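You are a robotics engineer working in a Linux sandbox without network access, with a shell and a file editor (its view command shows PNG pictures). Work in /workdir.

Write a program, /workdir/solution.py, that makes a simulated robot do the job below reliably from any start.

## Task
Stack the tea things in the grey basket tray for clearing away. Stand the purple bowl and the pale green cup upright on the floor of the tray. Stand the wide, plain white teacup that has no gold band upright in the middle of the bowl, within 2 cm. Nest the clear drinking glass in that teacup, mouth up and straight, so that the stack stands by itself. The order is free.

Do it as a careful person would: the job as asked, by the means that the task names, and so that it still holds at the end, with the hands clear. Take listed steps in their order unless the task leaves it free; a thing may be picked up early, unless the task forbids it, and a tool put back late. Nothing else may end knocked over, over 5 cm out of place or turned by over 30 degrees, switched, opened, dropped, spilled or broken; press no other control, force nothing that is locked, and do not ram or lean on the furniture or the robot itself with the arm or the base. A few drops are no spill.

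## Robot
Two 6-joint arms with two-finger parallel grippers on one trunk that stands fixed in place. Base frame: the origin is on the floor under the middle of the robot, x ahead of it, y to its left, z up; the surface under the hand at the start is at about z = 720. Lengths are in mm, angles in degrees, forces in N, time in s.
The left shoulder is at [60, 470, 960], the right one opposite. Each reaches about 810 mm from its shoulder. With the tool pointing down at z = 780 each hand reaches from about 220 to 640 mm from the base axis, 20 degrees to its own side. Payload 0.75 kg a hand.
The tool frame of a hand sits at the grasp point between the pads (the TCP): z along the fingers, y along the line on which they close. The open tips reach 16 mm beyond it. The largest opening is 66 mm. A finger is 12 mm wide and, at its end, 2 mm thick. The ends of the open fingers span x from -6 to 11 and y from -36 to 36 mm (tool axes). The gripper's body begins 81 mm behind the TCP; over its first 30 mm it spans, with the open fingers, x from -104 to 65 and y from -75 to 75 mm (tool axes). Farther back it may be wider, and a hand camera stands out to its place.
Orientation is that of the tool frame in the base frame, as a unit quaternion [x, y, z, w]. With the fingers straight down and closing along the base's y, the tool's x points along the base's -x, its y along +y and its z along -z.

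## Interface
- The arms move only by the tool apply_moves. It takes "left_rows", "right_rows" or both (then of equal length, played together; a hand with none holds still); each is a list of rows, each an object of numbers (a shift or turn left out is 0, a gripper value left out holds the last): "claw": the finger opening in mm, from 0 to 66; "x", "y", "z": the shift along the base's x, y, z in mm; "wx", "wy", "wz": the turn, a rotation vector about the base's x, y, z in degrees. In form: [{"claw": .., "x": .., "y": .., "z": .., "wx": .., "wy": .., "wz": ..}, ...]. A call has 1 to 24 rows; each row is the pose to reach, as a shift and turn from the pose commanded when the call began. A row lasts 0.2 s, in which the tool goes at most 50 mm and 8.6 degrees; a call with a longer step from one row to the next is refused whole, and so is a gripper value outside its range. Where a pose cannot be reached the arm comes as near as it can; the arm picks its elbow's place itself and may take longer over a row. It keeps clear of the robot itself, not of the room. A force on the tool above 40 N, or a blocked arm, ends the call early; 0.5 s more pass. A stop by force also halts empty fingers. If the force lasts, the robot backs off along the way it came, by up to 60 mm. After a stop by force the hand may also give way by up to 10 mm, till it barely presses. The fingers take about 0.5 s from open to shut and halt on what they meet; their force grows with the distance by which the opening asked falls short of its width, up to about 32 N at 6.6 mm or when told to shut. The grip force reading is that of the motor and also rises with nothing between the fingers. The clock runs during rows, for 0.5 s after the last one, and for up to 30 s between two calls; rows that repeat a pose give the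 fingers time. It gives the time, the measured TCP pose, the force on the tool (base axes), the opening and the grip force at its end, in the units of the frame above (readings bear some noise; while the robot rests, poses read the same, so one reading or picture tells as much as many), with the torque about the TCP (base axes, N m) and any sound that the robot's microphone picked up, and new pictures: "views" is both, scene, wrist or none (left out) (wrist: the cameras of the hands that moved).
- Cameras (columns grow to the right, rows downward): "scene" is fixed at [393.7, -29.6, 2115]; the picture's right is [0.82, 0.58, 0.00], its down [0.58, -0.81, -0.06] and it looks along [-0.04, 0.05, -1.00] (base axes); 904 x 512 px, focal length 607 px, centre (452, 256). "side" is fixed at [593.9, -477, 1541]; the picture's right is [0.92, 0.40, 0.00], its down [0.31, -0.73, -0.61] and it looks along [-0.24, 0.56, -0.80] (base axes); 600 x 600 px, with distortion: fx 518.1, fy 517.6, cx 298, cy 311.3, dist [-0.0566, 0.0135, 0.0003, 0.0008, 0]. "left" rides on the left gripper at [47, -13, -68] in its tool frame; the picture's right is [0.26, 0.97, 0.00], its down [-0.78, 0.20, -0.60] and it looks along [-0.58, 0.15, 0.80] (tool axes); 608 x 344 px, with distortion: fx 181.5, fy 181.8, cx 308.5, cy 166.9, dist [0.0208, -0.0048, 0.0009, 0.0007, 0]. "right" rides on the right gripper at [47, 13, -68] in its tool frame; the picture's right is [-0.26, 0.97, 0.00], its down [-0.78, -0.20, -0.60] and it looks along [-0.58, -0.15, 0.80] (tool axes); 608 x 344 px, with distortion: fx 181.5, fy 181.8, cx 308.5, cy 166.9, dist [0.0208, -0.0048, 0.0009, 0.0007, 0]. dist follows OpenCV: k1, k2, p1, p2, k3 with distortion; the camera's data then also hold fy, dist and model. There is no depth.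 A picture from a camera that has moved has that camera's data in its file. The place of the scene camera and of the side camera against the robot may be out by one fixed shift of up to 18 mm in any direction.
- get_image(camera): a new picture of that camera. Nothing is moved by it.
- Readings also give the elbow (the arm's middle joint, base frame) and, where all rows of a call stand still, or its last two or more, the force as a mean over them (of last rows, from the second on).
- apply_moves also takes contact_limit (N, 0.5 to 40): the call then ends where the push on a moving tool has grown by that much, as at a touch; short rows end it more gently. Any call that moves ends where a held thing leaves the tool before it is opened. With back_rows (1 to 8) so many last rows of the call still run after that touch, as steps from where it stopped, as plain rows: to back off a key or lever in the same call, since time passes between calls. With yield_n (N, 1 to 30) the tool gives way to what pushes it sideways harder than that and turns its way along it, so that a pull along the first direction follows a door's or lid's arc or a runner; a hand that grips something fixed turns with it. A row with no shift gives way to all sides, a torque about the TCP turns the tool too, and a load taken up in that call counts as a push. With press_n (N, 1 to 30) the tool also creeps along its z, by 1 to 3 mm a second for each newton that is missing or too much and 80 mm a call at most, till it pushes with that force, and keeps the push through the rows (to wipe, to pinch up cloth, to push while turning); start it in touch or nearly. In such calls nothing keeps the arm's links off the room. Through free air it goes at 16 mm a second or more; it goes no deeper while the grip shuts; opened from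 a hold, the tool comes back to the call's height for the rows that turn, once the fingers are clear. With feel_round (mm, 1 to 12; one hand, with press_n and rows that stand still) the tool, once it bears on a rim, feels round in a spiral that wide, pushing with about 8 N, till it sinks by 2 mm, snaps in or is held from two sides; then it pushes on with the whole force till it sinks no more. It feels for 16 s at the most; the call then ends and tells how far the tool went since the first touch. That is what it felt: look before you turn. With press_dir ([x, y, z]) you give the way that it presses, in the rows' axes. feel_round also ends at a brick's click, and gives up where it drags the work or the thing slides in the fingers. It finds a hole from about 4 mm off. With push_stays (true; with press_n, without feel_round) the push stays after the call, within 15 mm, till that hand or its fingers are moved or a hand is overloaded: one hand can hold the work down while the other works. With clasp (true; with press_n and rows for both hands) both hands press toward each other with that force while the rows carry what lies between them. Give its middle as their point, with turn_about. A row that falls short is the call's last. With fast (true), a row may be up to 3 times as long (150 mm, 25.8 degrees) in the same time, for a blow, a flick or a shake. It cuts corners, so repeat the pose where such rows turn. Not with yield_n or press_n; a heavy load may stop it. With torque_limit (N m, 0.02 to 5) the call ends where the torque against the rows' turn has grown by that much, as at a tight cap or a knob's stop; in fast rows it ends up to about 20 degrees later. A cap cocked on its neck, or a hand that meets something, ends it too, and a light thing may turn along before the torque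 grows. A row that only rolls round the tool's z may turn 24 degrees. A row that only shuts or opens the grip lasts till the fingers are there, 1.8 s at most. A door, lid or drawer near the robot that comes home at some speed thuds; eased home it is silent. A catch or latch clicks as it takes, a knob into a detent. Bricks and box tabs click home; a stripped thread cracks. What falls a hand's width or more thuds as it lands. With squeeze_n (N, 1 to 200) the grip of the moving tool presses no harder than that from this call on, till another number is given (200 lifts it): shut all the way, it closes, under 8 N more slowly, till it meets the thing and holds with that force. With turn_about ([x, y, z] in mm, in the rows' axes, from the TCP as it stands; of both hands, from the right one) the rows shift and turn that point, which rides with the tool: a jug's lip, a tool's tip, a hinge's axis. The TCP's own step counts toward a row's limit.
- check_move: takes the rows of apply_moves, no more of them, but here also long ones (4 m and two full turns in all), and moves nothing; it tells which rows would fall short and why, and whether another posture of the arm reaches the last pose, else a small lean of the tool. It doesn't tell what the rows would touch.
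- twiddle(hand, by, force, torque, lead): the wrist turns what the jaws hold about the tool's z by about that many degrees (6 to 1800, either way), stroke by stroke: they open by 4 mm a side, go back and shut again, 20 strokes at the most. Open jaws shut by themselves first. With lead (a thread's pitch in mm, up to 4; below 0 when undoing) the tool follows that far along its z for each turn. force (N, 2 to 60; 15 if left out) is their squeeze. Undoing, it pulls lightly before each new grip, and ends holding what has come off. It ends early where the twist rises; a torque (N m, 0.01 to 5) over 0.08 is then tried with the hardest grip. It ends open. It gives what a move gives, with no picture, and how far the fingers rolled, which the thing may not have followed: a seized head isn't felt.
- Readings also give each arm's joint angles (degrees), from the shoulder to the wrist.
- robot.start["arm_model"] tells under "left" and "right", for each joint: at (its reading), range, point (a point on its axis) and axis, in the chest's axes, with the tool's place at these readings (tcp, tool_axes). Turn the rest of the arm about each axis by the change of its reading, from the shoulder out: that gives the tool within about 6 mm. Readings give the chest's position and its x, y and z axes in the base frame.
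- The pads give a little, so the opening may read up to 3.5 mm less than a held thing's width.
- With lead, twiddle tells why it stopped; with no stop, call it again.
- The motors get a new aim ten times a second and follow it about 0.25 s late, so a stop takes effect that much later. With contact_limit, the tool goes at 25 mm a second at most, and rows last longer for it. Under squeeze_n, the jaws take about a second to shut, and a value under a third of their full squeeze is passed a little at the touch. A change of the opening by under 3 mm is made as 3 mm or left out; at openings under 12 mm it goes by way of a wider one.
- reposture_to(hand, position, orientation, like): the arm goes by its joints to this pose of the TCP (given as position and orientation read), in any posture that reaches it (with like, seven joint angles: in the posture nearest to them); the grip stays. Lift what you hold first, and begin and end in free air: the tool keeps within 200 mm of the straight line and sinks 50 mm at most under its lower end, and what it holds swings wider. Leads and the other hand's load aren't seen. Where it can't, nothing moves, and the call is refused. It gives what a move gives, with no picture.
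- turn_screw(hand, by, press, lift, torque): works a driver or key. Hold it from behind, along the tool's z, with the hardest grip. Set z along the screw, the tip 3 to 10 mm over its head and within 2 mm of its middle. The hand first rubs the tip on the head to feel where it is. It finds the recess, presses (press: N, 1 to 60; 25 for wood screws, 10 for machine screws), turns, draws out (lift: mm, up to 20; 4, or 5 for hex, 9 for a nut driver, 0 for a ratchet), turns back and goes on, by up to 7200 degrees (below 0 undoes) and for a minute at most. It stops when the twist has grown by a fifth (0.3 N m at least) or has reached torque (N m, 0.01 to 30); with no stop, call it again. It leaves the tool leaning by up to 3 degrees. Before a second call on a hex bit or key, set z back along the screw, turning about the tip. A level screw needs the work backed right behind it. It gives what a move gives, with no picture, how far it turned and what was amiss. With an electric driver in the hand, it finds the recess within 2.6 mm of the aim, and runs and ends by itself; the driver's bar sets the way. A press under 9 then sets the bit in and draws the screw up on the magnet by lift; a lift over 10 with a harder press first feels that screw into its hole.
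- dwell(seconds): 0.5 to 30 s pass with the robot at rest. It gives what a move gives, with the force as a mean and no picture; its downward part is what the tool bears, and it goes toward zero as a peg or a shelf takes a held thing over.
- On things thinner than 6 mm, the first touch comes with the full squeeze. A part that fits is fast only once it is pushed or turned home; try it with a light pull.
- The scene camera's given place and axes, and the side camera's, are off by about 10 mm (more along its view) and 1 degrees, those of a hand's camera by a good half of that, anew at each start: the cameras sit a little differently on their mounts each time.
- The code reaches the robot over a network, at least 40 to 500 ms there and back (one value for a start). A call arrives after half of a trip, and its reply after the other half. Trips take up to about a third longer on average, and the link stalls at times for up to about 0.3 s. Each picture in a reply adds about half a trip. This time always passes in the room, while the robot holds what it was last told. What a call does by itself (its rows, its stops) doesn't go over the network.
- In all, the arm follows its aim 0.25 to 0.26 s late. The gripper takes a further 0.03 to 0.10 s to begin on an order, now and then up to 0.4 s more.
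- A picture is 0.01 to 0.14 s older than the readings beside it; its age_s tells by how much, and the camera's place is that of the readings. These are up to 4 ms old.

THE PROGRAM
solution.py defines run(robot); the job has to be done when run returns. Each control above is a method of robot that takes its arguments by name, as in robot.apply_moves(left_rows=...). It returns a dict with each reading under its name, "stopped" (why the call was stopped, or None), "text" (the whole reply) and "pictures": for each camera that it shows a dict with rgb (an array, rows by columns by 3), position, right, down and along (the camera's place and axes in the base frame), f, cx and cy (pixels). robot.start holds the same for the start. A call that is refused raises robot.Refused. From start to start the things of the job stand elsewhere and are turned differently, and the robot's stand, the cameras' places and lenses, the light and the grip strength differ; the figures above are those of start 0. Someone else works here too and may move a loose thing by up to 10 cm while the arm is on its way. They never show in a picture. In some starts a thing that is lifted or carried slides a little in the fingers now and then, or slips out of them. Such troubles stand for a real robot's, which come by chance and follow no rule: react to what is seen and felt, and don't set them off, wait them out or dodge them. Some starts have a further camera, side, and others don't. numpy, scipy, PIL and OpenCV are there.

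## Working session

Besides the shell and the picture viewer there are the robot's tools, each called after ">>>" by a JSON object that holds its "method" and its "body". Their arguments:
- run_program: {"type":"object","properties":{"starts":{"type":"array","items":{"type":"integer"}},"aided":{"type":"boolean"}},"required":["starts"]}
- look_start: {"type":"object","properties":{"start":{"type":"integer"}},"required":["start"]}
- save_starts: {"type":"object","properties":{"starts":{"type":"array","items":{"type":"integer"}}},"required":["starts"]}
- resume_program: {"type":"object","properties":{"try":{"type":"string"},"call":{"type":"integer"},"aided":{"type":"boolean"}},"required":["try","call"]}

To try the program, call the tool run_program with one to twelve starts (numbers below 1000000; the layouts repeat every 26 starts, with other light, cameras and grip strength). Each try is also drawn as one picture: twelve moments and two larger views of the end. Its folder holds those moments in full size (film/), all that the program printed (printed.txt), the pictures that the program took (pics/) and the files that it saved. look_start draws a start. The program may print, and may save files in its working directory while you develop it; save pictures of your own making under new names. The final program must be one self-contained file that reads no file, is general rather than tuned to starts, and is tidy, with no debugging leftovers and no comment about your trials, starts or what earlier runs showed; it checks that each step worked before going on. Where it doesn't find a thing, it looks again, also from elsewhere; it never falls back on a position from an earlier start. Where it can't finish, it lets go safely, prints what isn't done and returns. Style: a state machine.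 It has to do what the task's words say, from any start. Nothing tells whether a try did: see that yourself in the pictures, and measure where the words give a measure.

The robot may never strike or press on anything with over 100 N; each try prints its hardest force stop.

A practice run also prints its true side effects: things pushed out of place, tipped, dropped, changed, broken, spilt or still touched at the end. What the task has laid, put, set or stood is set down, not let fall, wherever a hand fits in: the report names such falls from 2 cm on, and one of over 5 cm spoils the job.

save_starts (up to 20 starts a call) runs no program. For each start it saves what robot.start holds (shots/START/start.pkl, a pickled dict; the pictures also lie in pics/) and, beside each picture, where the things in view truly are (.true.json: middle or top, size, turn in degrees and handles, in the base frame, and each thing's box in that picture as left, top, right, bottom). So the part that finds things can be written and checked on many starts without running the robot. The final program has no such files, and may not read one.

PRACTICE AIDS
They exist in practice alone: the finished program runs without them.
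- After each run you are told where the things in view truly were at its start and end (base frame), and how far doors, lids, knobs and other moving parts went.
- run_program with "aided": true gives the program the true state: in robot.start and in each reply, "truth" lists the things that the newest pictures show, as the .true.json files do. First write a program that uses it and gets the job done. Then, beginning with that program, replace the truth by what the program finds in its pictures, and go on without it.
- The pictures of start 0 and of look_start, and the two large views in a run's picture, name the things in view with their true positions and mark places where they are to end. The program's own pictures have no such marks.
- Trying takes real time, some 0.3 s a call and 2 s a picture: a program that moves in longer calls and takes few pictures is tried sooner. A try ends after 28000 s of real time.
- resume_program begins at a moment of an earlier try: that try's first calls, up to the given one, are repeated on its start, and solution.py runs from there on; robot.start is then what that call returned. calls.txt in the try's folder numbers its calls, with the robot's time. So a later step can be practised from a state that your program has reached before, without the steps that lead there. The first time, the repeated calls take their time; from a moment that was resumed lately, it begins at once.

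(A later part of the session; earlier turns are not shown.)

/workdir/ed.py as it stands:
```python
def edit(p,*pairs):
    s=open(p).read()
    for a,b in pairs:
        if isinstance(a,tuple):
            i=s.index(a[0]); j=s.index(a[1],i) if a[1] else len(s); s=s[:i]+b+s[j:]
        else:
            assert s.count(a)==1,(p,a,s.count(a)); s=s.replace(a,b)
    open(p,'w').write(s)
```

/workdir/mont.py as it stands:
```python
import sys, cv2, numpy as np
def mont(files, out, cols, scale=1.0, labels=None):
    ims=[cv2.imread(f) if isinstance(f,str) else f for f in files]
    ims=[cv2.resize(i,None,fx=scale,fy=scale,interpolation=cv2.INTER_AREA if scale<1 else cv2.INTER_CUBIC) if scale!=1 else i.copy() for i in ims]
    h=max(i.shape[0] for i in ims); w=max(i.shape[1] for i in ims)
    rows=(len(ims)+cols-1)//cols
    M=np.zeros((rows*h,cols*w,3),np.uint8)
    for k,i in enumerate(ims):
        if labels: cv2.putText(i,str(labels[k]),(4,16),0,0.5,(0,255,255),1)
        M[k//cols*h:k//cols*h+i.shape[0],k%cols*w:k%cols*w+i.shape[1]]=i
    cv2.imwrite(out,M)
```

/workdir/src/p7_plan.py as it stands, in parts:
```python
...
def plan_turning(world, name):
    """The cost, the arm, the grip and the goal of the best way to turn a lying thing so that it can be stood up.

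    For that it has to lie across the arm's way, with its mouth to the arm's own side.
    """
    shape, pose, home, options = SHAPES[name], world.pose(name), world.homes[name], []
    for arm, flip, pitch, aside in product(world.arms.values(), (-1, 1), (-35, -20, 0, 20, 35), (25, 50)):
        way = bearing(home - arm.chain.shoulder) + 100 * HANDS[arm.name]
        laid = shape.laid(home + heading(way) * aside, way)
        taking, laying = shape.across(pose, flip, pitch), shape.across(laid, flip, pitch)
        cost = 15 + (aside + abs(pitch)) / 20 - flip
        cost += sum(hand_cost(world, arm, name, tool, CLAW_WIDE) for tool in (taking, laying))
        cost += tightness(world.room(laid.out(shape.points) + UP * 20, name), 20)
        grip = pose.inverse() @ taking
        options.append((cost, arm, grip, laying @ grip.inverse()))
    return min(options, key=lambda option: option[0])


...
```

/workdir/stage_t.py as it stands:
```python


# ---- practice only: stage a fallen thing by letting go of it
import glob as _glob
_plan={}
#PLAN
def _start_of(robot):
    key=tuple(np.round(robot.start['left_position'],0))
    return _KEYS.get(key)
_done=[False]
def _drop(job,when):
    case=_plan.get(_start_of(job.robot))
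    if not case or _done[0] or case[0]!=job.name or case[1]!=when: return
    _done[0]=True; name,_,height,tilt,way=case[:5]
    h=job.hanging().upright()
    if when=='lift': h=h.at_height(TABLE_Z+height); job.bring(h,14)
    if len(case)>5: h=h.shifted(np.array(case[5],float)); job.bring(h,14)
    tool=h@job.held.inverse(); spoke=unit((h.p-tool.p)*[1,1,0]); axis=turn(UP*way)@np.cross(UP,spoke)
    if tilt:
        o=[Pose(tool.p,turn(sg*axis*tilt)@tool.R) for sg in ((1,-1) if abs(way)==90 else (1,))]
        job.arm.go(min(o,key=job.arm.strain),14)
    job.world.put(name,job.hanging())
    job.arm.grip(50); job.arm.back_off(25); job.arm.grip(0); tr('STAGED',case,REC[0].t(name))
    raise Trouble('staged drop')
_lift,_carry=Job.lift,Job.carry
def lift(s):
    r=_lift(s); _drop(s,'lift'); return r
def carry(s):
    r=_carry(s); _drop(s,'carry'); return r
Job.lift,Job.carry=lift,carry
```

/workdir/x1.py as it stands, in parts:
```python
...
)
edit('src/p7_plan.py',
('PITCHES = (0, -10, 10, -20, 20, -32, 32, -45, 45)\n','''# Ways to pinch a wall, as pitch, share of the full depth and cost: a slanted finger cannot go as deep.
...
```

```bash
cd /workdir && cat ov.py; for s in 3 44 7 9 12 16 20 23; do echo "== $s"; sed -n '/STAGED/,$p' runs/029_start$s/trace.txt | awk '/ grip /{print; n=0} /fit#/ && /glass/ && /tray|bowl/ && !/scene|side/{ if(n<4){ match($0,/glass [0-9]+\/[0-9.]+/); printf "   %s %s", $2, substr($0,RSTART,RLENGTH); n++; if(n==4) print ""} }' | head -8; done
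```

```text
import sys,pickle,glob,numpy as np,cv2
from mont import mont
d=sorted(glob.glob('/workdir/runs/%s*'%sys.argv[1]))[-1]; L=pickle.load(open(d+'/log.pkl','rb')); O=pickle.load(open(d+'/over.pkl','rb'))
cols=int(sys.argv[2]); sc=float(sys.argv[3]); ims=[]
for a in sys.argv[4:]:
    ks=[int(k) for k in a.split('+')]; i,c,_=O[ks[0]]
    im=((L[i][2]['pictures'][c]['rgb'][...,::-1]/255.)**.7*255).astype(np.uint8); im=cv2.resize(im,None,fx=sc,fy=sc,interpolation=cv2.INTER_CUBIC)
    for k in ks:
        for u,v,h in O[k][2]: cv2.circle(im,(int((u+.5)*sc),int((v+.5)*sc)),1,(0,255,0) if h else (0,0,255),-1)
    ims.append(im)
mont(ims,'/workdir/v/a.png',cols,1,sys.argv[4:])
== 3
147  grip right [ 33.5  -1.7 101.7]  pitch -45
   fit#140 glass 173/0.74177  grip right [24.5 21.1 85.7]  pitch 0
   fit#143 glass 151/0.64   fit#144 glass 173/0.66   fit#145 glass 199/0.73   fit#146 glass 239/0.74
== 44
146  grip right [-32.7  -6.7  98.7]  pitch 32
   fit#126 glass 153/0.64177  grip right [-6.  31.8 85.7]  pitch -0
   fit#129 glass 145/0.71   fit#130 glass 153/0.60   fit#131 glass 188/0.68   fit#132 glass 220/0.77
== 7
158  grip right [ 0.2  0.1 28.4] laid pitch -86
   fit#106 glass 77/0.87   fit#107 glass 106/0.89   fit#108 glass 125/0.84   fit#109 glass 135/0.78
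189  grip right [-33.3   2.   98.7]  pitch 32
   fit#118 glass 168/0.60   fit#121 glass 166/0.66   fit#122 glass 168/0.68   fit#148 glass 151/0.73
221  grip right [10.7 30.5 85.7]  pitch -0
   fit#151 glass 139/0.66   fit#152 glass 156/0.76   fit#153 glass 182/0.80   fit#154 glass 182/0.80
== 9
159  grip right [-0.2 -0.  23.6] laid pitch 85
   fit#111 glass 67/0.57   fit#112 glass 94/0.48   fit#113 glass 94/0.48   fit#114 glass 114/0.35
180  grip right [-0.2 -0.  23.6] laid pitch 85
   fit#121 glass 68/0.63   fit#122 glass 96/0.47   fit#123 glass 112/0.46   fit#124 glass 103/0.37
202  grip right [-0.2 -0.  23.6] laid pitch 85
   fit#135 glass 67/0.58   fit#136 glass 96/0.53   fit#137 glass 112/0.40223  grip right [ 0.2 -0.  23.6] laid pitch 85
   fit#148 glass 67/0.67   fit#149 glass 102/0.51   fit#150 glass 112/0.49236  grip right [-0.2 -0.  23.6] laid pitch 86
   fit#160 glass 64/0.78   fit#161 glass 97/0.71   fit#162 glass 96/0.69   fit#163 glass 112/0.81
== 12
144  grip right [ 0.8 -0.9 28.1] laid pitch -60
   fit#95 glass 53/0.96   fit#96 glass 97/0.82   fit#97 glass 115/0.81   fit#98 glass 114/0.60
168  grip right [32.7  6.7 98.7]  pitch 32
   fit#131 glass 162/0.76198  grip right [-18.2 -26.7  85.7]  pitch 0
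   fit#134 glass 136/0.62   fit#135 glass 156/0.60   fit#136 glass 189/0.74   fit#137 glass 233/0.77
== 16
146  grip right [-29.9 -14.9  98.7]  pitch 32
   fit#137 glass 157/0.75179  grip right [-14.1  29.1  85.7]  pitch 0
   fit#142 glass 145/0.68   fit#143 glass 168/0.68   fit#144 glass 201/0.73   fit#145 glass 201/0.74
== 20
143  grip right [-0.2 -0.  23.6] laid pitch 85
   fit#103 glass 67/0.51   fit#104 glass 97/0.58   fit#105 glass 96/0.56   fit#106 glass 113/0.55
165  grip right [-0.2 -0.  23.6] laid pitch 85
   fit#119 glass 67/0.73   fit#120 glass 95/0.67   fit#121 glass 114/0.74   fit#122 glass 105/0.43
191  grip right [-18.4 -27.8  98.7]  pitch 32
   fit#126 glass 94/0.83   fit#129 glass 182/0.74   fit#156 glass 162/0.70   fit#157 glass 162/0.70
222  grip right [-32.3   2.4  85.7]  pitch 0
   fit#160 glass 145/0.62   fit#161 glass 166/0.64   fit#162 glass 187/0.61   fit#163 glass 229/0.76
== 23
147  grip right [-28.   18.1  98.3]  pitch 45
   fit#122 glass 148/0.73178  grip right [18.2 26.7 85.7]  pitch 0
   fit#125 glass 143/0.65   fit#126 glass 155/0.72   fit#127 glass 182/0.82   fit#128 glass 219/0.80
```

```bash
cd /workdir && python3 ov.py 029_start9 2 1.1 111 114 160 163 && cp v/a.png v/b.png && python3 ov.py 029_start7 2 1.1 106 109 && python3 -c "
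import cv2,numpy as np
cv2.imwrite('v/a.png',np.vstack([cv2.imread('v/b.png'),cv2.imread('v/a.png')]))"
```

```text
(no output)
```

View /workdir/v/a.png

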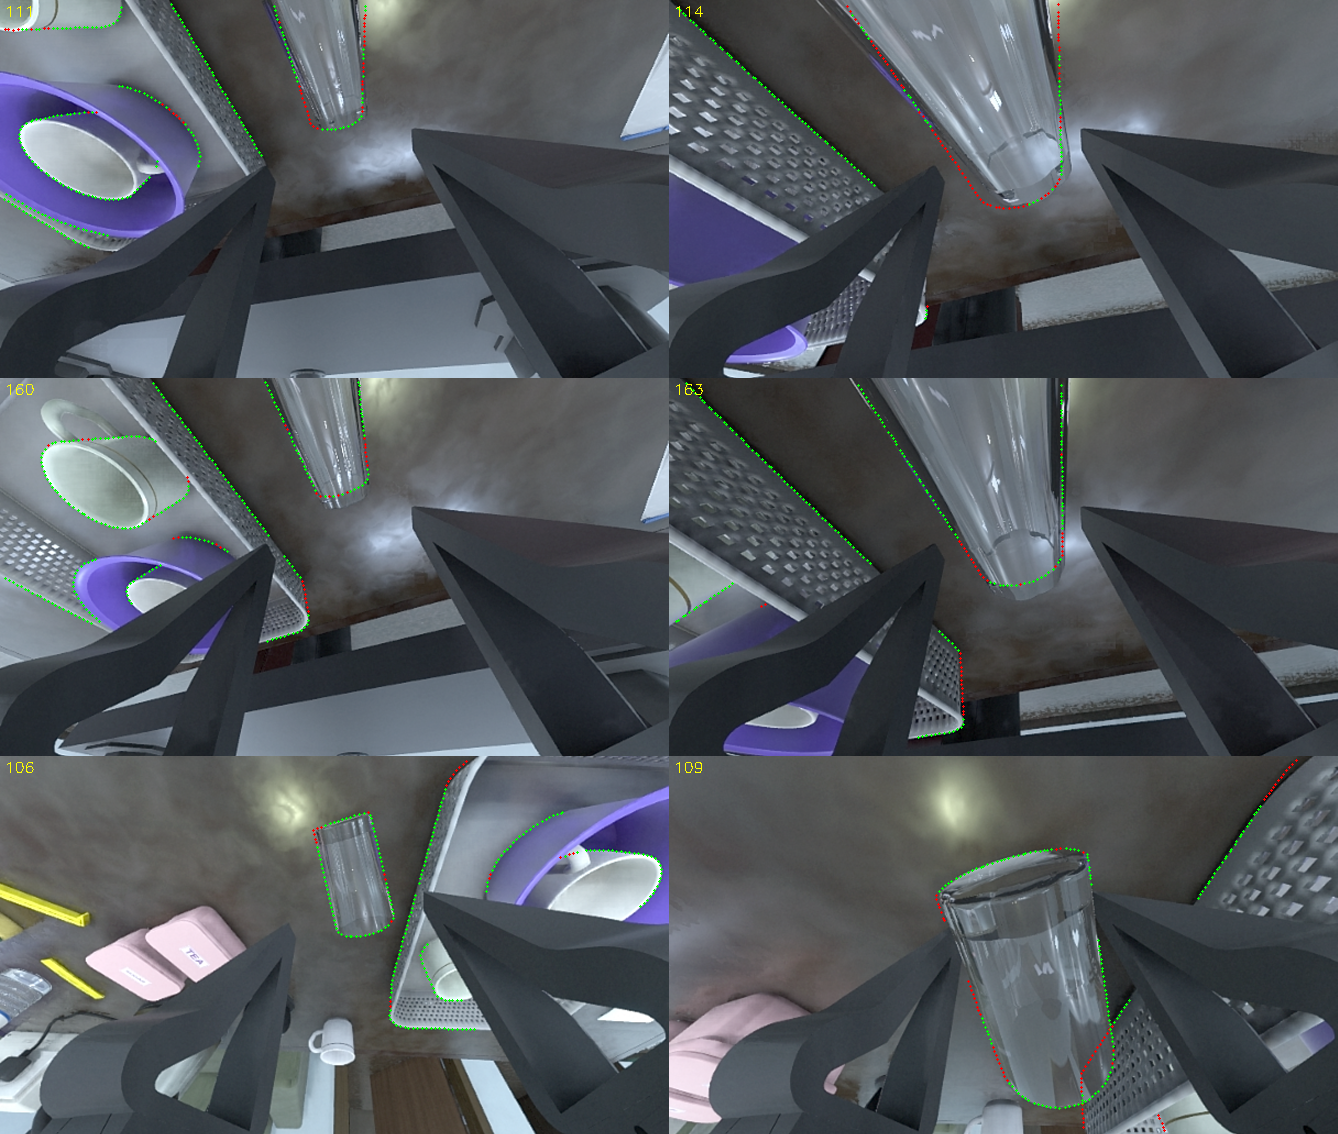

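```bash
cd /workdir && cat > /tmp/e.py <<'EOF'
import sys; sys.path.insert(0,'/workdir')
from ed import edit
edit('src/p7_plan.py',
('''        cost = 15 + (aside + abs(pitch)) / 20 - flip
''','''        cost = 16 + (aside + abs(pitch)) / 20 + 2 * flip
'''),
('''    For that it has to lie across the arm's way, with its mouth to the arm's own side.
''','''    For that it has to lie across the arm's way, with its mouth to the arm's own side.
    The hand's camera sees all of it only from the side of its foot (flip below 0).
'''))
EOF
python3 /tmp/e.py && echo "SEED=7" > /tmp/seed.py && python3 mk.py devtools.py /tmp/seed.py topple.py noside.py && cat noside.py && python3 -c "import ast;ast.parse(open('solution.py').read())" && echo ok; cat mks.sh; cat stage.py | head -60
```

```text
_run=run
def run(robot):
    robot.start['pictures'].pop('side',None)
    _run(robot)
ok
python3 - <<'PY'
s=open('/workdir/stage_t.py').read().replace('#PLAN',open('/workdir/stageplan.py').read())
open('/workdir/stage.py','w').write(s)
PY
python3 mk.py devtools.py stage.py "$@"


# ---- practice only: stage a fallen thing by letting go of it
import glob as _glob
_plan={}
_KEYS={(308.0, 174.0, 1094.0): 55, (345.0, 236.0, 1011.0): 60, (362.0, 209.0, 1049.0): 3, (310.0, 172.0, 1074.0): 36, (372.0, 192.0, 1014.0): 58, (423.0, 302.0, 1052.0): 53, (323.0, 145.0, 1008.0): 59, (342.0, 242.0, 1028.0): 6, (388.0, 292.0, 1048.0): 62, (350.0, 230.0, 1079.0): 35, (304.0, 183.0, 1097.0): 2, (347.0, 233.0, 1059.0): 52, (383.0, 168.0, 968.0): 56, (376.0, 288.0, 1015.0): 61, (368.0, 292.0, 994.0): 34, (343.0, 240.0, 1054.0): 31, (378.0, 180.0, 992.0): 33, (354.0, 223.0, 1061.0): 29, (310.0, 172.0, 1050.0): 38, (323.0, 145.0, 1016.0): 7, (313.0, 165.0, 1040.0): 32, (353.0, 225.0, 1010.0): 4, (310.0, 171.0, 1056.0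): 27, (340.0, 244.0, 1073.0): 1, (360.0, 214.0, 1042.0): 8, (373.0, 246.0, 1002.0): 5, (305.0, 181.0, 1096.0): 28, (396.0, 251.0, 1009.0): 26, (445.0, 286.0, 1004.0): 57, (358.0, 216.0, 995.0): 54, (334.0, 252.0, 1064.0): 37, (390.0, 238.0, 988.0): 30}
_plan={26:('teacup','lift',70,30,0),32:('teacup','lift',60,55,-90),28:('cup','lift',55,70,90),29:('glass','lift',40,60,90),30:('teacup','carry',0,0,0),31:('cup','carry',0,0,0),33:('glass','carry',0,0,0),34:('bowl','carry',0,0,0)}

def _start_of(robot):
    key=tuple(np.round(robot.start['left_position'],0))
    return _KEYS.get(key)
_done=[False]
def _drop(job,when):
    case=_plan.get(_start_of(job.robot))
    if not case or _done[0] or case[0]!=job.name or case[1]!=when: return
    _done[0]=True; name,_,height,tilt,way=case[:5]
    h=job.hanging().upright()
    if when=='lift': h=h.at_height(TABLE_Z+height); job.bring(h,14)
    if len(case)>5: h=h.shifted(np.array(case[5],float)); job.bring(h,14)
    tool=h@job.held.inverse(); spoke=unit((h.p-tool.p)*[1,1,0]); axis=turn(UP*way)@np.cross(UP,spoke)
    if tilt:
        o=[Pose(tool.p,turn(sg*axis*tilt)@tool.R) for sg in ((1,-1) if abs(way)==90 else (1,))]
        job.arm.go(min(o,key=job.arm.strain),14)
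    job.world.put(name,job.hanging())
    job.arm.grip(50); job.arm.back_off(25); job.arm.grip(0); tr('STAGED',case,REC[0].t(name))
    raise Trouble('staged drop')
_lift,_carry=Job.lift,Job.carry
def lift(s):
    r=_lift(s); _drop(s,'lift'); return r
def carry(s):
    r=_carry(s); _drop(s,'carry'); return r
Job.lift,Job.carry=lift,carry
```

>>> {"method": "run_program", "body": {"starts": [9,20,2,8,14,18], "aided": true}}

```text
start 9: the program ran to its end; ended at 456 s after 215 calls; force stops 0; side effects: none; picture: runs/030_start9/film.png
truly, at the start (base frame, mm): purple plastic bowl middle [321.0, 372.0, 760.0], turned 56.0 degrees; grey basket tray top [460.0, -11.0, 723.0], turned -90.0 degrees; gold-banded cup middle [435.0, -254.0, 755.0], turned -90.0 degrees; teacup middle [520.0, 228.0, 751.0], turned -90.0 degrees; purple tub top [321.0, 372.0, 724.0], turned 56.0 degrees; drinking glass middle [320.0, -240.0, 774.0], turned -90.0 degrees; teacup top [520.0, 240.0, 727.0], turned -90.0 degrees; grey basket tray middle [460.0, -11.0, 754.0], turned -90.0 degrees; paper napkin middle [627.0, 404.0, 725.0], its own corners [[582.0, 457.0, 724.0], [599.0, 340.0, 725.0], [672.0, 350.0, 725.0], [656.0, 467.0, 725.0]], 100% lying open; paper napkin middle [630.0, 407.0, 724.0], its own corners [[587.0, 462.0, 724.0], [599.0, 344.0, 724.0], [673.0, 352.0, 724.0], [660.0, 469.0, 724.0]], 100% lying open; paper napkin middle [636.0, 399.0, 724.0], its own corners [[599.0, 458.0, 724.0], [599.0, 340.0, 724.0], [673.0, 340.0, 724.0], [673.0, 458.0, 724.0]], 100% lying open; small paper scrap middle [654.0, -23.0, 721.0], its own corners [[649.0, -12.0, 721.0], [649.0, -34.0, 721.0], [659.0, -34.0, 721.0], [659.0, -12.0, 720.0]], 100%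 lying open; pink tea box lid middle [520.0, -405.0, 765.0], turned 25.0 degrees
truly, at the end (base frame, mm): purple plastic bowl middle [396.0, -9.0, 763.0], turned -95.0 degrees; grey basket tray top [460.0, -11.0, 723.0], turned -90.0 degrees; gold-banded cup middle [540.0, -74.0, 758.0], turned 12.0 degrees; teacup middle [396.0, -18.0, 758.0], turned -117.0 degrees; purple tub top [396.0, -9.0, 727.0], turned -95.0 degrees; drinking glass middle [402.0, -7.0, 793.0], turned -46.0 degrees; teacup top [402.0, -7.0, 734.0], turned -117.0 degrees; left zip lip middle [231.0, -595.0, 723.0], turned -86.0 degrees; clear zip bag middle [298.0, -650.0, 727.0]; pink tea box lid middle [520.0, -405.0, 765.0], turned 25.0 degrees; middle zip lip middle [235.0, -655.0, 723.0], turned -86.0 degrees; pink tea box middle [520.0, -405.0, 743.0], turned 25.0 degrees; pink sugar box lid middle [565.0, -500.0, 765.0], turned 28.0 degrees; bag clip catch middle [505.0, -572.0, 725.0], turned to -0.0 degrees (shut 0.0, open 35.0); bag clip arm middle [482.0, -613.0, 725.0], turned to 0.0 degrees (shut 0.0, open 70.0); right zip lip middle [239.0, -714.0, 723.0], turned -86.0 degrees
truly, parts that move: bag clip catch turns from 0 (shut) to 35 (open) degrees: -0 at the start, -0 to -0 on the way, -0 at the end; bag clip arm turns from 0 (shut) to 70 (open) degrees: 0 at the start, 0 to 0 on the way, 0 at the end
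approach: the drinking glass is not where it was
lift: staged fall

start 20: the program ran to its end; ended at 429 s after 198 calls; force stops 0; side effects: none; picture: runs/030_start20/film.png
truly, at the start (base frame, mm): purple plastic bowl middle [290.0, 263.0, 760.0], turned -8.0 degrees; grey basket tray top [440.0, 0.0, 723.0], turned -90.0 degrees; gold-banded cup middle [435.0, -254.0, 755.0], turned -90.0 degrees; teacup middle [520.0, 228.0, 751.0], turned -90.0 degrees; purple tub top [290.0, 263.0, 724.0], turned -8.0 degrees; drinking glass middle [320.0, -240.0, 774.0], turned -90.0 degrees; teacup top [520.0, 240.0, 727.0], turned -90.0 degrees; grey basket tray middle [440.0, 0.0, 754.0], turned -90.0 degrees; small paper scrap middle [654.0, -23.0, 721.0], its own corners [[649.0, -12.0, 721.0], [649.0, -34.0, 721.0], [659.0, -34.0, 721.0], [659.0, -12.0, 720.0]], 100% lying open; pink tea box lid middle [520.0, -405.0, 765.0], turned 25.0 degrees
truly, at the end (base frame, mm): purple plastic bowl middle [374.0, 0.0, 763.0], turned -130.0 degrees; grey basket tray top [440.0, 0.0, 723.0], turned -90.0 degrees; gold-banded cup middle [520.0, -59.0, 758.0], turned 30.0 degrees; teacup middle [378.0, -12.0, 758.0], turned -118.0 degrees; purple tub top [374.0, 0.0, 727.0], turned -130.0 degrees; drinking glass middle [383.0, -1.0, 793.0], turned 79.0 degrees; teacup top [384.0, -1.0, 734.0], turned -118.0 degrees; left zip lip middle [231.0, -595.0, 723.0], turned -86.0 degrees; clear zip bag middle [298.0, -650.0, 727.0]; middle zip lip middle [235.0, -655.0, 723.0], turned -86.0 degrees; pink tea box lid middle [520.0, -405.0, 765.0], turned 25.0 degrees; pink tea box middle [520.0, -405.0, 743.0], turned 25.0 degrees; right zip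 lip middle [239.0, -714.0, 723.0], turned -86.0 degrees; pink sugar box lid middle [565.0, -500.0, 765.0], turned 28.0 degrees; bag clip catch middle [505.0, -572.0, 725.0], turned to -0.0 degrees (shut 0.0, open 35.0); bag clip arm middle [482.0, -613.0, 725.0], turned to 0.0 degrees (shut 0.0, open 70.0)
truly, parts that move: bag clip catch turns from 0 (shut) to 35 (open) degrees: -0 at the start, -0 to -0 on the way, -0 at the end; bag clip arm turns from 0 (shut) to 70 (open) degrees: 0 at the start, 0 to 0 on the way, 0 at the end
lift: staged fall

start 2: the program ran to its end; ended at 391 s after 201 calls; force stops 0; side effects: none; picture: runs/030_start2/film.png
truly, at the start (base frame, mm): purple plastic bowl middle [325.0, 306.0, 760.0], turned -28.0 degrees; grey basket tray top [440.0, 0.0, 723.0], turned -90.0 degrees; gold-banded cup middle [435.0, -254.0, 755.0], turned -90.0 degrees; teacup middle [520.0, 228.0, 751.0], turned -90.0 degrees; purple tub top [325.0, 306.0, 724.0], turned -28.0 degrees; drinking glass middle [320.0, -240.0, 774.0], turned -90.0 degrees; teacup top [520.0, 240.0, 727.0], turned -90.0 degrees; grey basket tray middle [440.0, 0.0, 754.0], turned -90.0 degrees; small paper scrap middle [654.0, -23.0, 721.0], its own corners [[649.0, -12.0, 721.0], [649.0, -34.0, 721.0], [659.0, -34.0, 721.0], [659.0, -12.0, 720.0]], 100% lying open; pink tea box lid middle [520.0, -405.0, 765.0], turned 25.0 degrees
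truly, at the end (base frame, mm): purple plastic bowl middle [375.0, 3.0, 763.0], turned -162.0 degrees; grey basket tray top [440.0, 0.0, 723.0], turned -90.0 degrees; gold-banded cup middle [519.0, -53.0, 758.0], turned 20.0 degrees; teacup middle [377.0, -7.0, 758.0], turned -117.0 degrees; purple tub top [375.0, 3.0, 727.0], turned -162.0 degrees; drinking glass middle [382.0, 4.0, 793.0], turned -8.0 degrees; teacup top [382.0, 4.0, 734.0], turned -117.0 degrees; left zip lip middle [231.0, -595.0, 723.0], turned -86.0 degrees; pink tea box lid middle [520.0, -405.0, 765.0], turned 25.0 degrees; clear zip bag middle [298.0, -650.0, 727.0]; middle zip lip middle [235.0, -655.0, 723.0], turned -86.0 degrees; pink tea box middle [520.0, -405.0, 743.0], turned 25.0 degrees; pink sugar box lid middle [565.0, -500.0, 765.0], turned 28.0 degrees; bag clip catch middle [505.0, -572.0, 725.0], turned to -0.0 degrees (shut 0.0, open 35.0); bag clip arm middle [482.0, -614.0, 725.0], turned to 0.0 degrees (shut 0.0, open 70.0); right zip lip middle [239.0, -714.0, 723.0], turned -86.0 degrees
truly, parts that move: bag clip catch turns from 0 (shut) to 35 (open) degrees: -0 at the start, -0 to -0 on the way, -0 at the end; bag clip arm turns from 0 (shut) to 70 (open) degrees: 0 at the start, 0 to 0 on the way, 0 at the end
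lift: staged fall

start 8: the program ran to its end; ended at 408 s after 205 calls; force stops 0; side effects: none; picture: runs/030_start8/film.png
truly, at the start (base frame, mm): purple plastic bowl middle [364.0, 344.0, 760.0], turned 4.0 degrees; grey basket tray top [400.0, 2.0, 723.0], turned 88.0 degrees; gold-banded cup middle [435.0, -254.0, 755.0], turned -90.0 degrees; teacup middle [520.0, 228.0, 751.0], turned -90.0 degrees; purple tub top [364.0, 344.0, 724.0], turned 4.0 degrees; drinking glass middle [320.0, -240.0, 774.0], turned -90.0 degrees; teacup top [520.0, 240.0, 727.0], turned -90.0 degrees; grey basket tray middle [400.0, 2.0, 754.0], turned 88.0 degrees
truly, at the end (base frame, mm): purple plastic bowl middle [340.0, 3.0, 763.0], turned 4.0 degrees; grey basket tray top [400.0, 2.0, 723.0], turned 88.0 degrees; gold-banded cup middle [487.0, -50.0, 758.0], turned 44.0 degrees; teacup middle [337.0, -9.0, 758.0], turned -118.0 degrees; purple tub top [340.0, 3.0, 727.0], turned 4.0 degrees; drinking glass middle [343.0, 3.0, 792.0], turned 55.0 degrees; teacup top [343.0, 2.0, 734.0], turned -118.0 degrees; left zip lip middle [231.0, -595.0, 723.0], turned -86.0 degrees; pink tea box lid middle [520.0, -405.0, 765.0], turned 25.0 degrees; clear zip bag middle [298.0, -650.0, 727.0]; middle zip lip middle [235.0, -655.0, 723.0], turned -86.0 degrees; pink tea box middle [520.0, -405.0, 743.0], turned 25.0 degrees; pink sugar box lid middle [565.0, -500.0, 765.0], turned 28.0 degrees; bag clip catch middle [505.0, -572.0, 725.0], turned to -0.0 degrees (shut 0.0, open 35.0); right zip lip middle [239.0, -714.0, 723.0], turned -86.0 degrees; bag clip arm middle [482.0, -614.0, 725.0], turned to 0.0 degrees (shut 0.0, open 70.0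)
truly, parts that move: bag clip catch turns from 0 (shut) to 35 (open) degrees: -0 at the start, -0 to -0 on the way, -0 at the end; bag clip arm turns from 0 (shut) to 70 (open) degrees: 0 at the start, 0 to 0 on the way, 0 at the end
lift: staged fall

start 14: the program ran to its end; ended at 492 s after 210 calls; force stops 0; side effects: none; picture: runs/030_start14/film.png
truly, at the start (base frame, mm): purple plastic bowl middle [306.0, 253.0, 760.0], turned 148.0 degrees; grey basket tray top [421.0, -46.0, 723.0], turned -85.0 degrees; gold-banded cup middle [435.0, -304.0, 755.0], turned -90.0 degrees; teacup middle [520.0, 178.0, 751.0], turned -90.0 degrees; purple tub top [306.0, 253.0, 724.0], turned 148.0 degrees; drinking glass middle [320.0, -290.0, 774.0], turned -90.0 degrees; teacup top [520.0, 190.0, 727.0], turned -90.0 degrees; grey basket tray middle [421.0, -46.0, 754.0], turned -85.0 degrees; pink tea box lid middle [520.0, -455.0, 765.0], turned 25.0 degrees
truly, at the end (base frame, mm): purple plastic bowl middle [361.0, -30.0, 763.0], turned 162.0 degrees; grey basket tray top [421.0, -46.0, 723.0], turned -85.0 degrees; gold-banded cup middle [508.0, -88.0, 758.0], turned 44.0 degrees; teacup middle [360.0, -40.0, 758.0], turned -132.0 degrees; purple tub top [361.0, -30.0, 727.0], turned 162.0 degrees; drinking glass middle [368.0, -30.0, 793.0], turned 67.0 degrees; teacup top [368.0, -31.0, 734.0], turned -132.0 degrees; pink tea box lid middle [520.0, -455.0, 765.0], turned 25.0 degrees; left zip lip middle [231.0, -645.0, 723.0], turned -86.0 degrees; pink tea box middle [520.0, -455.0, 743.0], turned 25.0 degrees; clear zip bag middle [298.0, -700.0, 727.0]; pink sugar box lid middle [565.0, -550.0, 765.0],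 turned 28.0 degrees; middle zip lip middle [235.0, -705.0, 723.0], turned -86.0 degrees; bag clip catch middle [505.0, -622.0, 725.0], turned to -0.0 degrees (shut 0.0, open 35.0); pink sugar box middle [565.0, -550.0, 743.0], turned 28.0 degrees; bag clip arm middle [482.0, -663.0, 725.0], turned to 0.0 degrees (shut 0.0, open 70.0)
truly, parts that move: bag clip catch turns from 0 (shut) to 35 (open) degrees: -0 at the start, -0 to -0 on the way, -0 at the end; bag clip arm turns from 0 (shut) to 70 (open) degrees: 0 at the start, 0 to 0 on the way, 0 at the end
lift: staged fall

start 18: the program ran to its end; ended at 597 s after 243 calls; force stops 0; side effects: none; picture: runs/030_start18/film.png
truly, at the start (base frame, mm): purple plastic bowl middle [282.0, 353.0, 760.0], turned -127.0 degrees; grey basket tray top [403.0, -18.0, 723.0], turned -85.0 degrees; gold-banded cup middle [435.0, -254.0, 755.0], turned -90.0 degrees; teacup middle [520.0, 228.0, 751.0], turned -90.0 degrees; purple tub top [282.0, 353.0, 724.0], turned -127.0 degrees; drinking glass middle [320.0, -240.0, 774.0], turned -90.0 degrees; teacup top [520.0, 240.0, 727.0], turned -90.0 degrees; grey basket tray middle [403.0, -18.0, 754.0], turned -85.0 degrees; paper napkin middle [627.0, 404.0, 725.0], its own corners [[582.0, 457.0, 724.0], [599.0, 340.0, 725.0], [672.0, 350.0, 725.0], [656.0, 467.0, 725.0]], 100% lying open; paper napkin middle [630.0, 407.0, 724.0], its own corners [[587.0, 462.0, 724.0], [599.0, 344.0, 724.0], [673.0, 352.0, 724.0], [660.0, 469.0, 724.0]], 100% lying open; paper napkin middle [636.0, 399.0, 724.0], its own corners [[599.0, 458.0, 724.0], [599.0, 340.0, 724.0], [673.0, 340.0, 724.0], [673.0, 458.0, 724.0]], 100% lying open
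truly, at the end (base frame, mm): purple plastic bowl middle [343.0, -6.0, 763.0], turned -83.0 degrees; grey basket tray top [403.0, -18.0, 723.0], turned -85.0 degrees; gold-banded cup middle [491.0, -63.0, 758.0], turned 31.0 degrees; teacup middle [344.0, -15.0, 758.0], turned -116.0 degrees; purple tub top [343.0, -6.0, 727.0], turned -83.0 degrees; drinking glass middle [349.0, -4.0, 793.0], turned 30.0 degrees; teacup top [349.0, -4.0, 734.0], turned -116.0 degrees; left zip lip middle [231.0, -595.0, 723.0], turned -86.0 degrees; pink tea box lid middle [520.0, -405.0, 765.0], turned 25.0 degrees; clear zip bag middle [298.0, -650.0, 727.0]; middle zip lip middle [235.0, -655.0, 723.0], turned -86.0 degrees; pink tea box middle [520.0, -405.0, 743.0], turned 25.0 degrees; pink sugar box lid middle [565.0, -500.0, 765.0], turned 28.0 degrees; bag clip catch middle [505.0, -572.0, 725.0], turned to -0.0 degrees (shut 0.0, open 35.0); bag clip arm middle [482.0, -613.0, 725.0], turned to 0.0 degrees (shut 0.0, open 70.0); right zip lip middle [239.0, -714.0, 723.0], turned -86.0 degrees
truly, parts that move: bag clip catch turns from 0 (shut) to 35 (open) degrees: -0 at the start, -0 to -0 on the way, -0 at the end; bag clip arm turns from 0 (shut) to 70 (open) degrees: 0 at the start, 0 to 0 on the way, 0 at the end
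approach: the white teacup is not where it was
lift: staged fall
```

```bash
cd /workdir && cp -r src old/src_030 && sh mks.sh && python3 -c "import ast;ast.parse(open('solution.py').read())" && echo ok
```

```text
ok
```

>>> {"method": "run_program", "body": {"starts": [26,32,28,31,33], "aided": true}}

```text
start 26: the program ran to its end; ended at 352 s after 177 calls; force stops 0; side effects: none; picture: runs/031_start26/film.png
truly, at the start (base frame, mm): purple plastic bowl middle [323.0, 320.0, 760.0], turned -24.0 degrees; grey basket tray top [441.0, -38.0, 723.0], turned -91.0 degrees; gold-banded cup middle [435.0, -304.0, 755.0], turned -90.0 degrees; teacup middle [520.0, 178.0, 751.0], turned -90.0 degrees; purple tub top [323.0, 320.0, 724.0], turned -24.0 degrees; drinking glass middle [320.0, -290.0, 774.0], turned -90.0 degrees; teacup top [520.0, 190.0, 727.0], turned -90.0 degrees; grey basket tray middle [441.0, -38.0, 754.0], turned -91.0 degrees; paper napkin middle [627.0, 353.0, 725.0], its own corners [[582.0, 407.0, 724.0], [599.0, 290.0, 725.0], [672.0, 300.0, 725.0], [656.0, 417.0, 725.0]], 100% lying open; paper napkin middle [630.0, 357.0, 724.0], its own corners [[587.0, 411.0, 724.0], [599.0, 294.0, 724.0], [673.0, 302.0, 724.0], [661.0, 419.0, 724.0]], 100% lying open; paper napkin middle [636.0, 349.0, 724.0], its own corners [[600.0, 408.0, 724.0], [599.0, 290.0, 724.0], [673.0, 290.0, 724.0], [673.0, 408.0, 724.0]], 100% lying open; small paper scrap middle [654.0, -73.0, 721.0], its own corners [[649.0, -62.0, 721.0], [649.0, -84.0, 721.0], [659.0, -84.0, 721.0], [659.0, -62.0, 720.0]], 100% lying open
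truly, at the end (base frame, mm): purple plastic bowl middle [384.0, -16.0, 763.0], turned -159.0 degrees; grey basket tray top [442.0, -38.0, 723.0], turned -91.0 degrees; gold-banded cup middle [526.0, -94.0, 758.0], turned 14.0 degrees; teacup middle [385.0, -23.0, 758.0], turned -136.0 degrees; purple tub top [384.0, -16.0, 727.0], turned -159.0 degrees; drinking glass middle [393.0, -15.0, 793.0], turned 48.0 degrees; teacup top [393.0, -15.0, 734.0], turned -136.0 degrees; pink tea box lid middle [520.0, -455.0, 765.0], turned 25.0 degrees; left zip lip middle [231.0, -645.0, 723.0], turned -86.0 degrees; pink tea box middle [520.0, -455.0, 743.0], turned 25.0 degrees; clear zip bag middle [298.0, -700.0, 727.0]; middle zip lip middle [235.0, -705.0, 723.0], turned -86.0 degrees; pink sugar box lid middle [565.0, -550.0, 765.0], turned 28.0 degrees; pink sugar box middle [565.0, -550.0, 743.0], turned 28.0 degrees; right zip lip middle [239.0, -764.0, 723.0], turned -86.0 degrees
truly, parts that move: bag clip catch turns from 0 (shut) to 35 (open) degrees: -0 at the start, -0 to -0 on the way, -0 at the end; bag clip arm turns from 0 (shut) to 70 (open) degrees: 0 at the start, 0 to 0 on the way, 0 at the end
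lift: staged drop

start 32: the program ran to its end; ended at 293 s after 157 calls; force stops 0; side effects: none; picture: runs/031_start32/film.png
truly, at the start (base frame, mm): purple plastic bowl middle [340.0, 282.0, 760.0], turned 152.0 degrees; grey basket tray top [467.0, -19.0, 723.0], turned -91.0 degrees; gold-banded cup middle [435.0, -254.0, 755.0], turned -90.0 degrees; teacup middle [520.0, 228.0, 751.0], turned -90.0 degrees; purple tub top [340.0, 282.0, 724.0], turned 152.0 degrees; drinking glass middle [320.0, -240.0, 774.0], turned -90.0 degrees; teacup top [520.0, 240.0, 727.0], turned -90.0 degrees; grey basket tray middle [467.0, -19.0, 754.0], turned -91.0 degrees
truly, at the end (base frame, mm): purple plastic bowl middle [404.0, -2.0, 763.0], turned 33.0 degrees; grey basket tray top [467.0, -19.0, 723.0], turned -91.0 degrees; gold-banded cup middle [541.0, -81.0, 758.0], turned 16.0 degrees; teacup middle [401.0, -12.0, 758.0], turned -133.0 degrees; purple tub top [404.0, -2.0, 727.0], turned 33.0 degrees; drinking glass middle [410.0, -2.0, 793.0], turned -2.0 degrees; teacup top [410.0, -3.0, 734.0], turned -133.0 degrees; left zip lip middle [231.0, -595.0, 723.0], turned -86.0 degrees; clear zip bag middle [298.0, -650.0, 727.0]; pink tea box lid middle [520.0, -405.0, 765.0], turned 25.0 degrees; middle zip lip middle [235.0, -655.0, 723.0], turned -86.0 degrees; pink tea box middle [520.0, -405.0, 743.0], turned 25.0 degrees; pink sugar box lid middle [565.0, -500.0, 765.0], turned 28.0 degrees; bag clip catch middle [505.0, -572.0, 725.0], turned to -0.0 degrees (shut 0.0, open 35.0); right zip lip middle [239.0, -714.0, 723.0], turned -86.0 degrees; bag clip arm middle [482.0, -614.0, 725.0], turned to 0.0 degrees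 (shut 0.0, open 70.0)
truly, parts that move: bag clip catch turns from 0 (shut) to 35 (open) degrees: -0 at the start, -0 to -0 on the way, -0 at the end; bag clip arm turns from 0 (shut) to 70 (open) degrees: 0 at the start, 0 to 0 on the way, 0 at the end
lift: a pose is out of the left arm's reach

start 28: the program ran to its end; ended at 335 s after 159 calls; force stops 0; side effects: none; picture: runs/031_start28/film.png
truly, at the start (base frame, mm): purple plastic bowl middle [325.0, 306.0, 760.0], turned -28.0 degrees; grey basket tray top [440.0, 0.0, 723.0], turned -90.0 degrees; gold-banded cup middle [435.0, -254.0, 755.0], turned -90.0 degrees; teacup middle [520.0, 228.0, 751.0], turned -90.0 degrees; purple tub top [325.0, 306.0, 724.0], turned -28.0 degrees; drinking glass middle [320.0, -240.0, 774.0], turned -90.0 degrees; teacup top [520.0, 240.0, 727.0], turned -90.0 degrees; grey basket tray middle [440.0, 0.0, 754.0], turned -90.0 degrees
truly, at the end (base frame, mm): purple plastic bowl middle [376.0, -3.0, 763.0], turned -161.0 degrees; grey basket tray top [440.0, 0.0, 723.0], turned -90.0 degrees; gold-banded cup middle [526.0, -54.0, 758.0], turned 20.0 degrees; teacup middle [375.0, -14.0, 758.0], turned -119.0 degrees; purple tub top [376.0, -3.0, 727.0], turned -161.0 degrees; drinking glass middle [381.0, -3.0, 793.0], turned 12.0 degrees; teacup top [381.0, -3.0, 734.0], turned -119.0 degrees; left zip lip middle [231.0, -595.0, 723.0], turned -86.0 degrees; pink tea box lid middle [520.0, -405.0, 765.0], turned 25.0 degrees; clear zip bag middle [298.0, -650.0, 727.0]; middle zip lip middle [235.0, -655.0, 723.0], turned -86.0 degrees; pink tea box middle [520.0, -405.0, 743.0], turned 25.0 degrees; pink sugar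 box lid middle [565.0, -500.0, 765.0], turned 28.0 degrees; bag clip catch middle [505.0, -572.0, 725.0], turned to -0.0 degrees (shut 0.0, open 35.0); bag clip arm middle [482.0, -614.0, 725.0], turned to 0.0 degrees (shut 0.0, open 70.0); right zip lip middle [239.0, -714.0, 723.0], turned -86.0 degrees
truly, parts that move: bag clip catch turns from 0 (shut) to 35 (open) degrees: -0 at the start, -0 to -0 on the way, -0 at the end; bag clip arm turns from 0 (shut) to 70 (open) degrees: 0 at the start, 0 to 0 on the way, 0 at the end
lift: a pose is out of the right arm's reach

start 31: the program ran to its end; ended at 412 s after 181 calls; force stops 0; side effects: cup was dropped, not set down; gold-banded cup was let fall 10 cm into its place; picture: runs/031_start31/film.png
truly, at the start (base frame, mm): purple plastic bowl middle [324.0, 354.0, 760.0], turned 135.0 degrees; grey basket tray top [448.0, -22.0, 723.0], turned -79.0 degrees; gold-banded cup middle [435.0, -254.0, 755.0], turned -90.0 degrees; teacup middle [520.0, 228.0, 751.0], turned -90.0 degrees; purple tub top [324.0, 354.0, 724.0], turned 135.0 degrees; drinking glass middle [320.0, -240.0, 774.0], turned -90.0 degrees; teacup top [520.0, 240.0, 727.0], turned -90.0 degrees; grey basket tray middle [448.0, -22.0, 754.0], turned -79.0 degrees; small paper scrap middle [654.0, -23.0, 721.0], its own corners [[649.0, -12.0, 721.0], [649.0, -34.0, 721.0], [659.0, -34.0, 721.0], [659.0, -12.0, 720.0]], 100% lying open; pink tea box lid middle [520.0, -405.0, 765.0], turned 25.0 degrees; pink tea box middle [520.0, -405.0, 743.0], turned 25.0 degrees
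truly, at the end (base frame, mm): purple plastic bowl middle [380.0, -14.0, 763.0], turned 163.0 degrees; grey basket tray top [448.0, -22.0, 723.0], turned -79.0 degrees; gold-banded cup middle [533.0, -62.0, 758.0], turned 17.0 degrees; teacup middle [380.0, -23.0, 758.0], turned -117.0 degrees; purple tub top [380.0, -14.0, 727.0], turned 163.0 degrees; drinking glass middle [386.0, -12.0, 793.0], turned -14.0 degrees; teacup top [386.0, -13.0, 734.0], turned -117.0 degrees; left zip lip middle [231.0, -595.0, 723.0], turned -86.0 degrees; pink tea box lid middle [520.0, -405.0, 765.0], turned 25.0 degrees; clear zip bag middle [298.0, -650.0, 727.0]; middle zip lip middle [235.0, -655.0, 723.0], turned -86.0 degrees; pink tea box middle [520.0, -405.0, 743.0], turned 25.0 degrees; pink sugar box lid middle [565.0, -500.0, 765.0], turned 28.0 degrees; bag clip catch middle [505.0, -572.0, 725.0], turned to -0.0 degrees (shut 0.0, open 35.0); bag clip arm middle [482.0, -613.0, 725.0], turned to 0.0 degrees (shut 0.0, open 70.0); right zip lip middle [239.0, -714.0, 723.0], turned -86.0 degrees
truly, parts that move: bag clip catch turns from 0 (shut) to 35 (open) degrees: -0 at the start, -0 to -0 on the way, -0 at the end; bag clip arm turns from 0 (shut) to 70 (open) degrees: 0 at the start, 0 to 0 on the way, 0 at the end
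carry: staged drop

start 33: the program ran to its end; ended at 404 s after 188 calls; force stops 0; side effects: none; picture: runs/031_start33/film.png
truly, at the start (base frame, mm): purple plastic bowl middle [319.0, 280.0, 760.0], turned -168.0 degrees; grey basket tray top [453.0, -52.0, 723.0], turned 93.0 degrees; gold-banded cup middle [435.0, -304.0, 755.0], turned -90.0 degrees; teacup middle [520.0, 178.0, 751.0], turned -90.0 degrees; purple tub top [319.0, 280.0, 724.0], turned -168.0 degrees; drinking glass middle [320.0, -290.0, 774.0], turned -90.0 degrees; teacup top [520.0, 190.0, 727.0], turned -90.0 degrees; grey basket tray middle [453.0, -52.0, 754.0], turned 93.0 degrees; paper napkin middle [627.0, 353.0, 725.0], its own corners [[582.0, 407.0, 724.0], [599.0, 290.0, 725.0], [672.0, 300.0, 725.0], [656.0, 417.0, 725.0]], 100% lying open; paper napkin middle [636.0, 349.0, 724.0], its own corners [[600.0, 408.0, 724.0], [599.0, 290.0, 724.0], [673.0, 290.0, 724.0], [673.0, 408.0, 724.0]], 100% lying open; small paper scrap middle [654.0, -73.0, 721.0], its own corners [[649.0, -62.0, 721.0], [649.0, -84.0, 721.0], [659.0, -84.0, 721.0], [659.0, -62.0, 720.0]], 100% lying open
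truly, at the end (base frame, mm): purple plastic bowl middle [388.0, -30.0, 763.0], turned 71.0 degrees; grey basket tray top [453.0, -52.0, 723.0], turned 93.0 degrees; gold-banded cup middle [529.0, -102.0, 758.0], turned 20.0 degrees; teacup middle [392.0, -36.0, 758.0], turned -148.0 degrees; purple tub top [388.0, -30.0, 727.0], turned 71.0 degrees; drinking glass middle [401.0, -30.0, 793.0], turned 36.0 degrees; teacup top [402.0, -30.0, 734.0], turned -148.0 degrees; left zip lip middle [231.0, -645.0, 723.0], turned -86.0 degrees; pink tea box lid middle [520.0, -455.0, 765.0], turned 25.0 degrees; pink tea box middle [520.0, -455.0, 743.0], turned 25.0 degrees; clear zip bag middle [298.0, -700.0, 727.0]; middle zip lip middle [235.0, -705.0, 723.0], turned -86.0 degrees; pink sugar box lid middle [565.0, -550.0, 765.0], turned 28.0 degrees; pink sugar box middle [565.0, -550.0, 743.0], turned 28.0 degrees; right zip lip middle [239.0, -764.0, 723.0], turned -86.0 degrees
truly, parts that move: bag clip catch turns from 0 (shut) to 35 (open) degrees: -0 at the start, -0 to -0 on the way, -0 at the end; bag clip arm turns from 0 (shut) to 70 (open) degrees: 0 at the start, 0 to 0 on the way, 0 at the end
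carry: staged drop
```

```bash
cd /workdir && for s in 31 26; do echo "=== $s"; sed -n '/STAGED/,$p' runs/031_start$s/trace.txt | grep -E "STAGED|TROUBLE|grip |locate|STOP|held|== (turn|set_down|rel|plan)|^[0-9 ]+ w " | cut -c1-170 | head -16; done
```

```text
=== 31
 76 STAGED ('cup', 'carry', 0, 0, 0) TRUE [510.7 -71.3 723. ] tilt 0 yaw 9.0
 87  locate cup 4 True [504.4 -68.4 724.1  -0.8  -0.2   8. ] TRUE [510.7 -71.3 723. ] tilt 0 yaw 9.0
 87 == plan cup cpu 12
 87  grip right [-31.   -5.9  57.3]  pitch -10
 99  w 2.9 TRUE [509.7 -71.5 723. ] tilt 0 yaw 10.0
101  held cup [-3.  -0.   1.1 -1.2  2.  -0. ] [502.1 -69.  749.9  -2.2   1.3   7.8] TRUE [509.7 -71.5 749. ] tilt 1 yaw 10.0
103  held cup [ 0.  -0.9 -1.1 -0.4  0.3 -0.5] [502.6 -71.3 830.2  -0.5   0.6   7.2] TRUE [509.7 -74.3 828. ] tilt 2 yaw 9.0
105  held cup [ 0.  0. -0.  0.  0.  0.] [510.4 -66.7 829.4  -0.1   0.   14.8] TRUE [517.1 -70.2 828. ] tilt 2 yaw 17.0
107  held cup [-0.  0.  0.  0.  0.  0.] [509.5 -67.  797.8   0.1  -0.1  15.1] TRUE [517.1 -71.2 796. ] tilt 3 yaw 17.0
109  held cup [-0.4 -0.5 -0.6 -0.2  0.3 -0.4] [511.4 -66.9 756.8  -0.3   0.   14.5] TRUE [518.1 -70.2 755. ] tilt 2 yaw 17.0
111  held cup [-0. -0. -0.  0.  0.  0.] [511.5 -66.2 736.   -0.2  -0.   14.8] TRUE [518.1 -69.2 734. ] tilt 2 yaw 17.0
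111 == set_down cup cpu 14
112  w 2.9 TRUE [518.2 -68.5 722. ] tilt 3 yaw 18.0
112 == release cup cpu 14
114  w 23.8 TRUE [519.1 -66.2 723. ] tilt 0 yaw 17.0
120 == plan teacup cpu 15
=== 26
106 STAGED ('teacup', 'lift', 70, 30, 0) TRUE [494.4 175.  720. ] tilt 0 yaw -106.0
115  locate teacup 4 True [ 490.   176.2  720.3    0.2    0.4 -104. ] TRUE [494.4 175.  720. ] tilt 0 yaw -106.0
115 == plan teacup cpu 17
115  grip left [ 22.  -33.2  45. ]  pitch 0
125  w 3.1 TRUE [494.2 176.1 719. ] tilt 1 yaw -105.0
127  held teacup [-1.7  0.4  1.5  1.2  0.7  0.7] [ 491.2  178.5  743.7    1.    -1.3 -103.5] TRUE [494.2 177.1 741. ] tilt 1 yaw -105.0
129  held teacup [ 0.  0.  0. -0. -0. -0.] [ 490.7  177.6  830.2    0.1   -0.3 -103.6] TRUE [493.2 177.1 830. ] tilt 0 yaw -105.0
131  held teacup [-0.  0.  0. -0. -0. -0.] [ 389.7  -13.9  831.5    0.     0.5 -134.6] TRUE [392.  -13.3 830. ] tilt 1 yaw -136.0
133  held teacup [ 0.  -0.6 -0.6  0.3  0.5  0.5] [ 390.   -13.2  813.5   -0.    -0.8 -134.5] TRUE [392.  -13.3 813. ] tilt 0 yaw -136.0
135  held teacup [-0.9  0.2  0.2  0.  -0.   0.2] [ 388.2  -13.3  757.6    0.3    0.4 -134.9] TRUE [391.1 -13.5 756. ] tilt 1 yaw -137.0
137  held teacup [ 0.9 -0.3 -1.6  0.1 -0.1  0.2] [ 390.7  -14.8  738.2   -0.1   -0.1 -134.8] TRUE [393.1 -15.5 738. ] tilt 1 yaw -137.0
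137 == set_down teacup cpu 23
138  w 3.1 TRUE [394.  -14.3 727. ] tilt 0 yaw -136.0
138 == release teacup cpu 23
140  w 16.1 TRUE [394.  -15.3 727. ] tilt 0 yaw -136.0
146 == plan glass cpu 23
```

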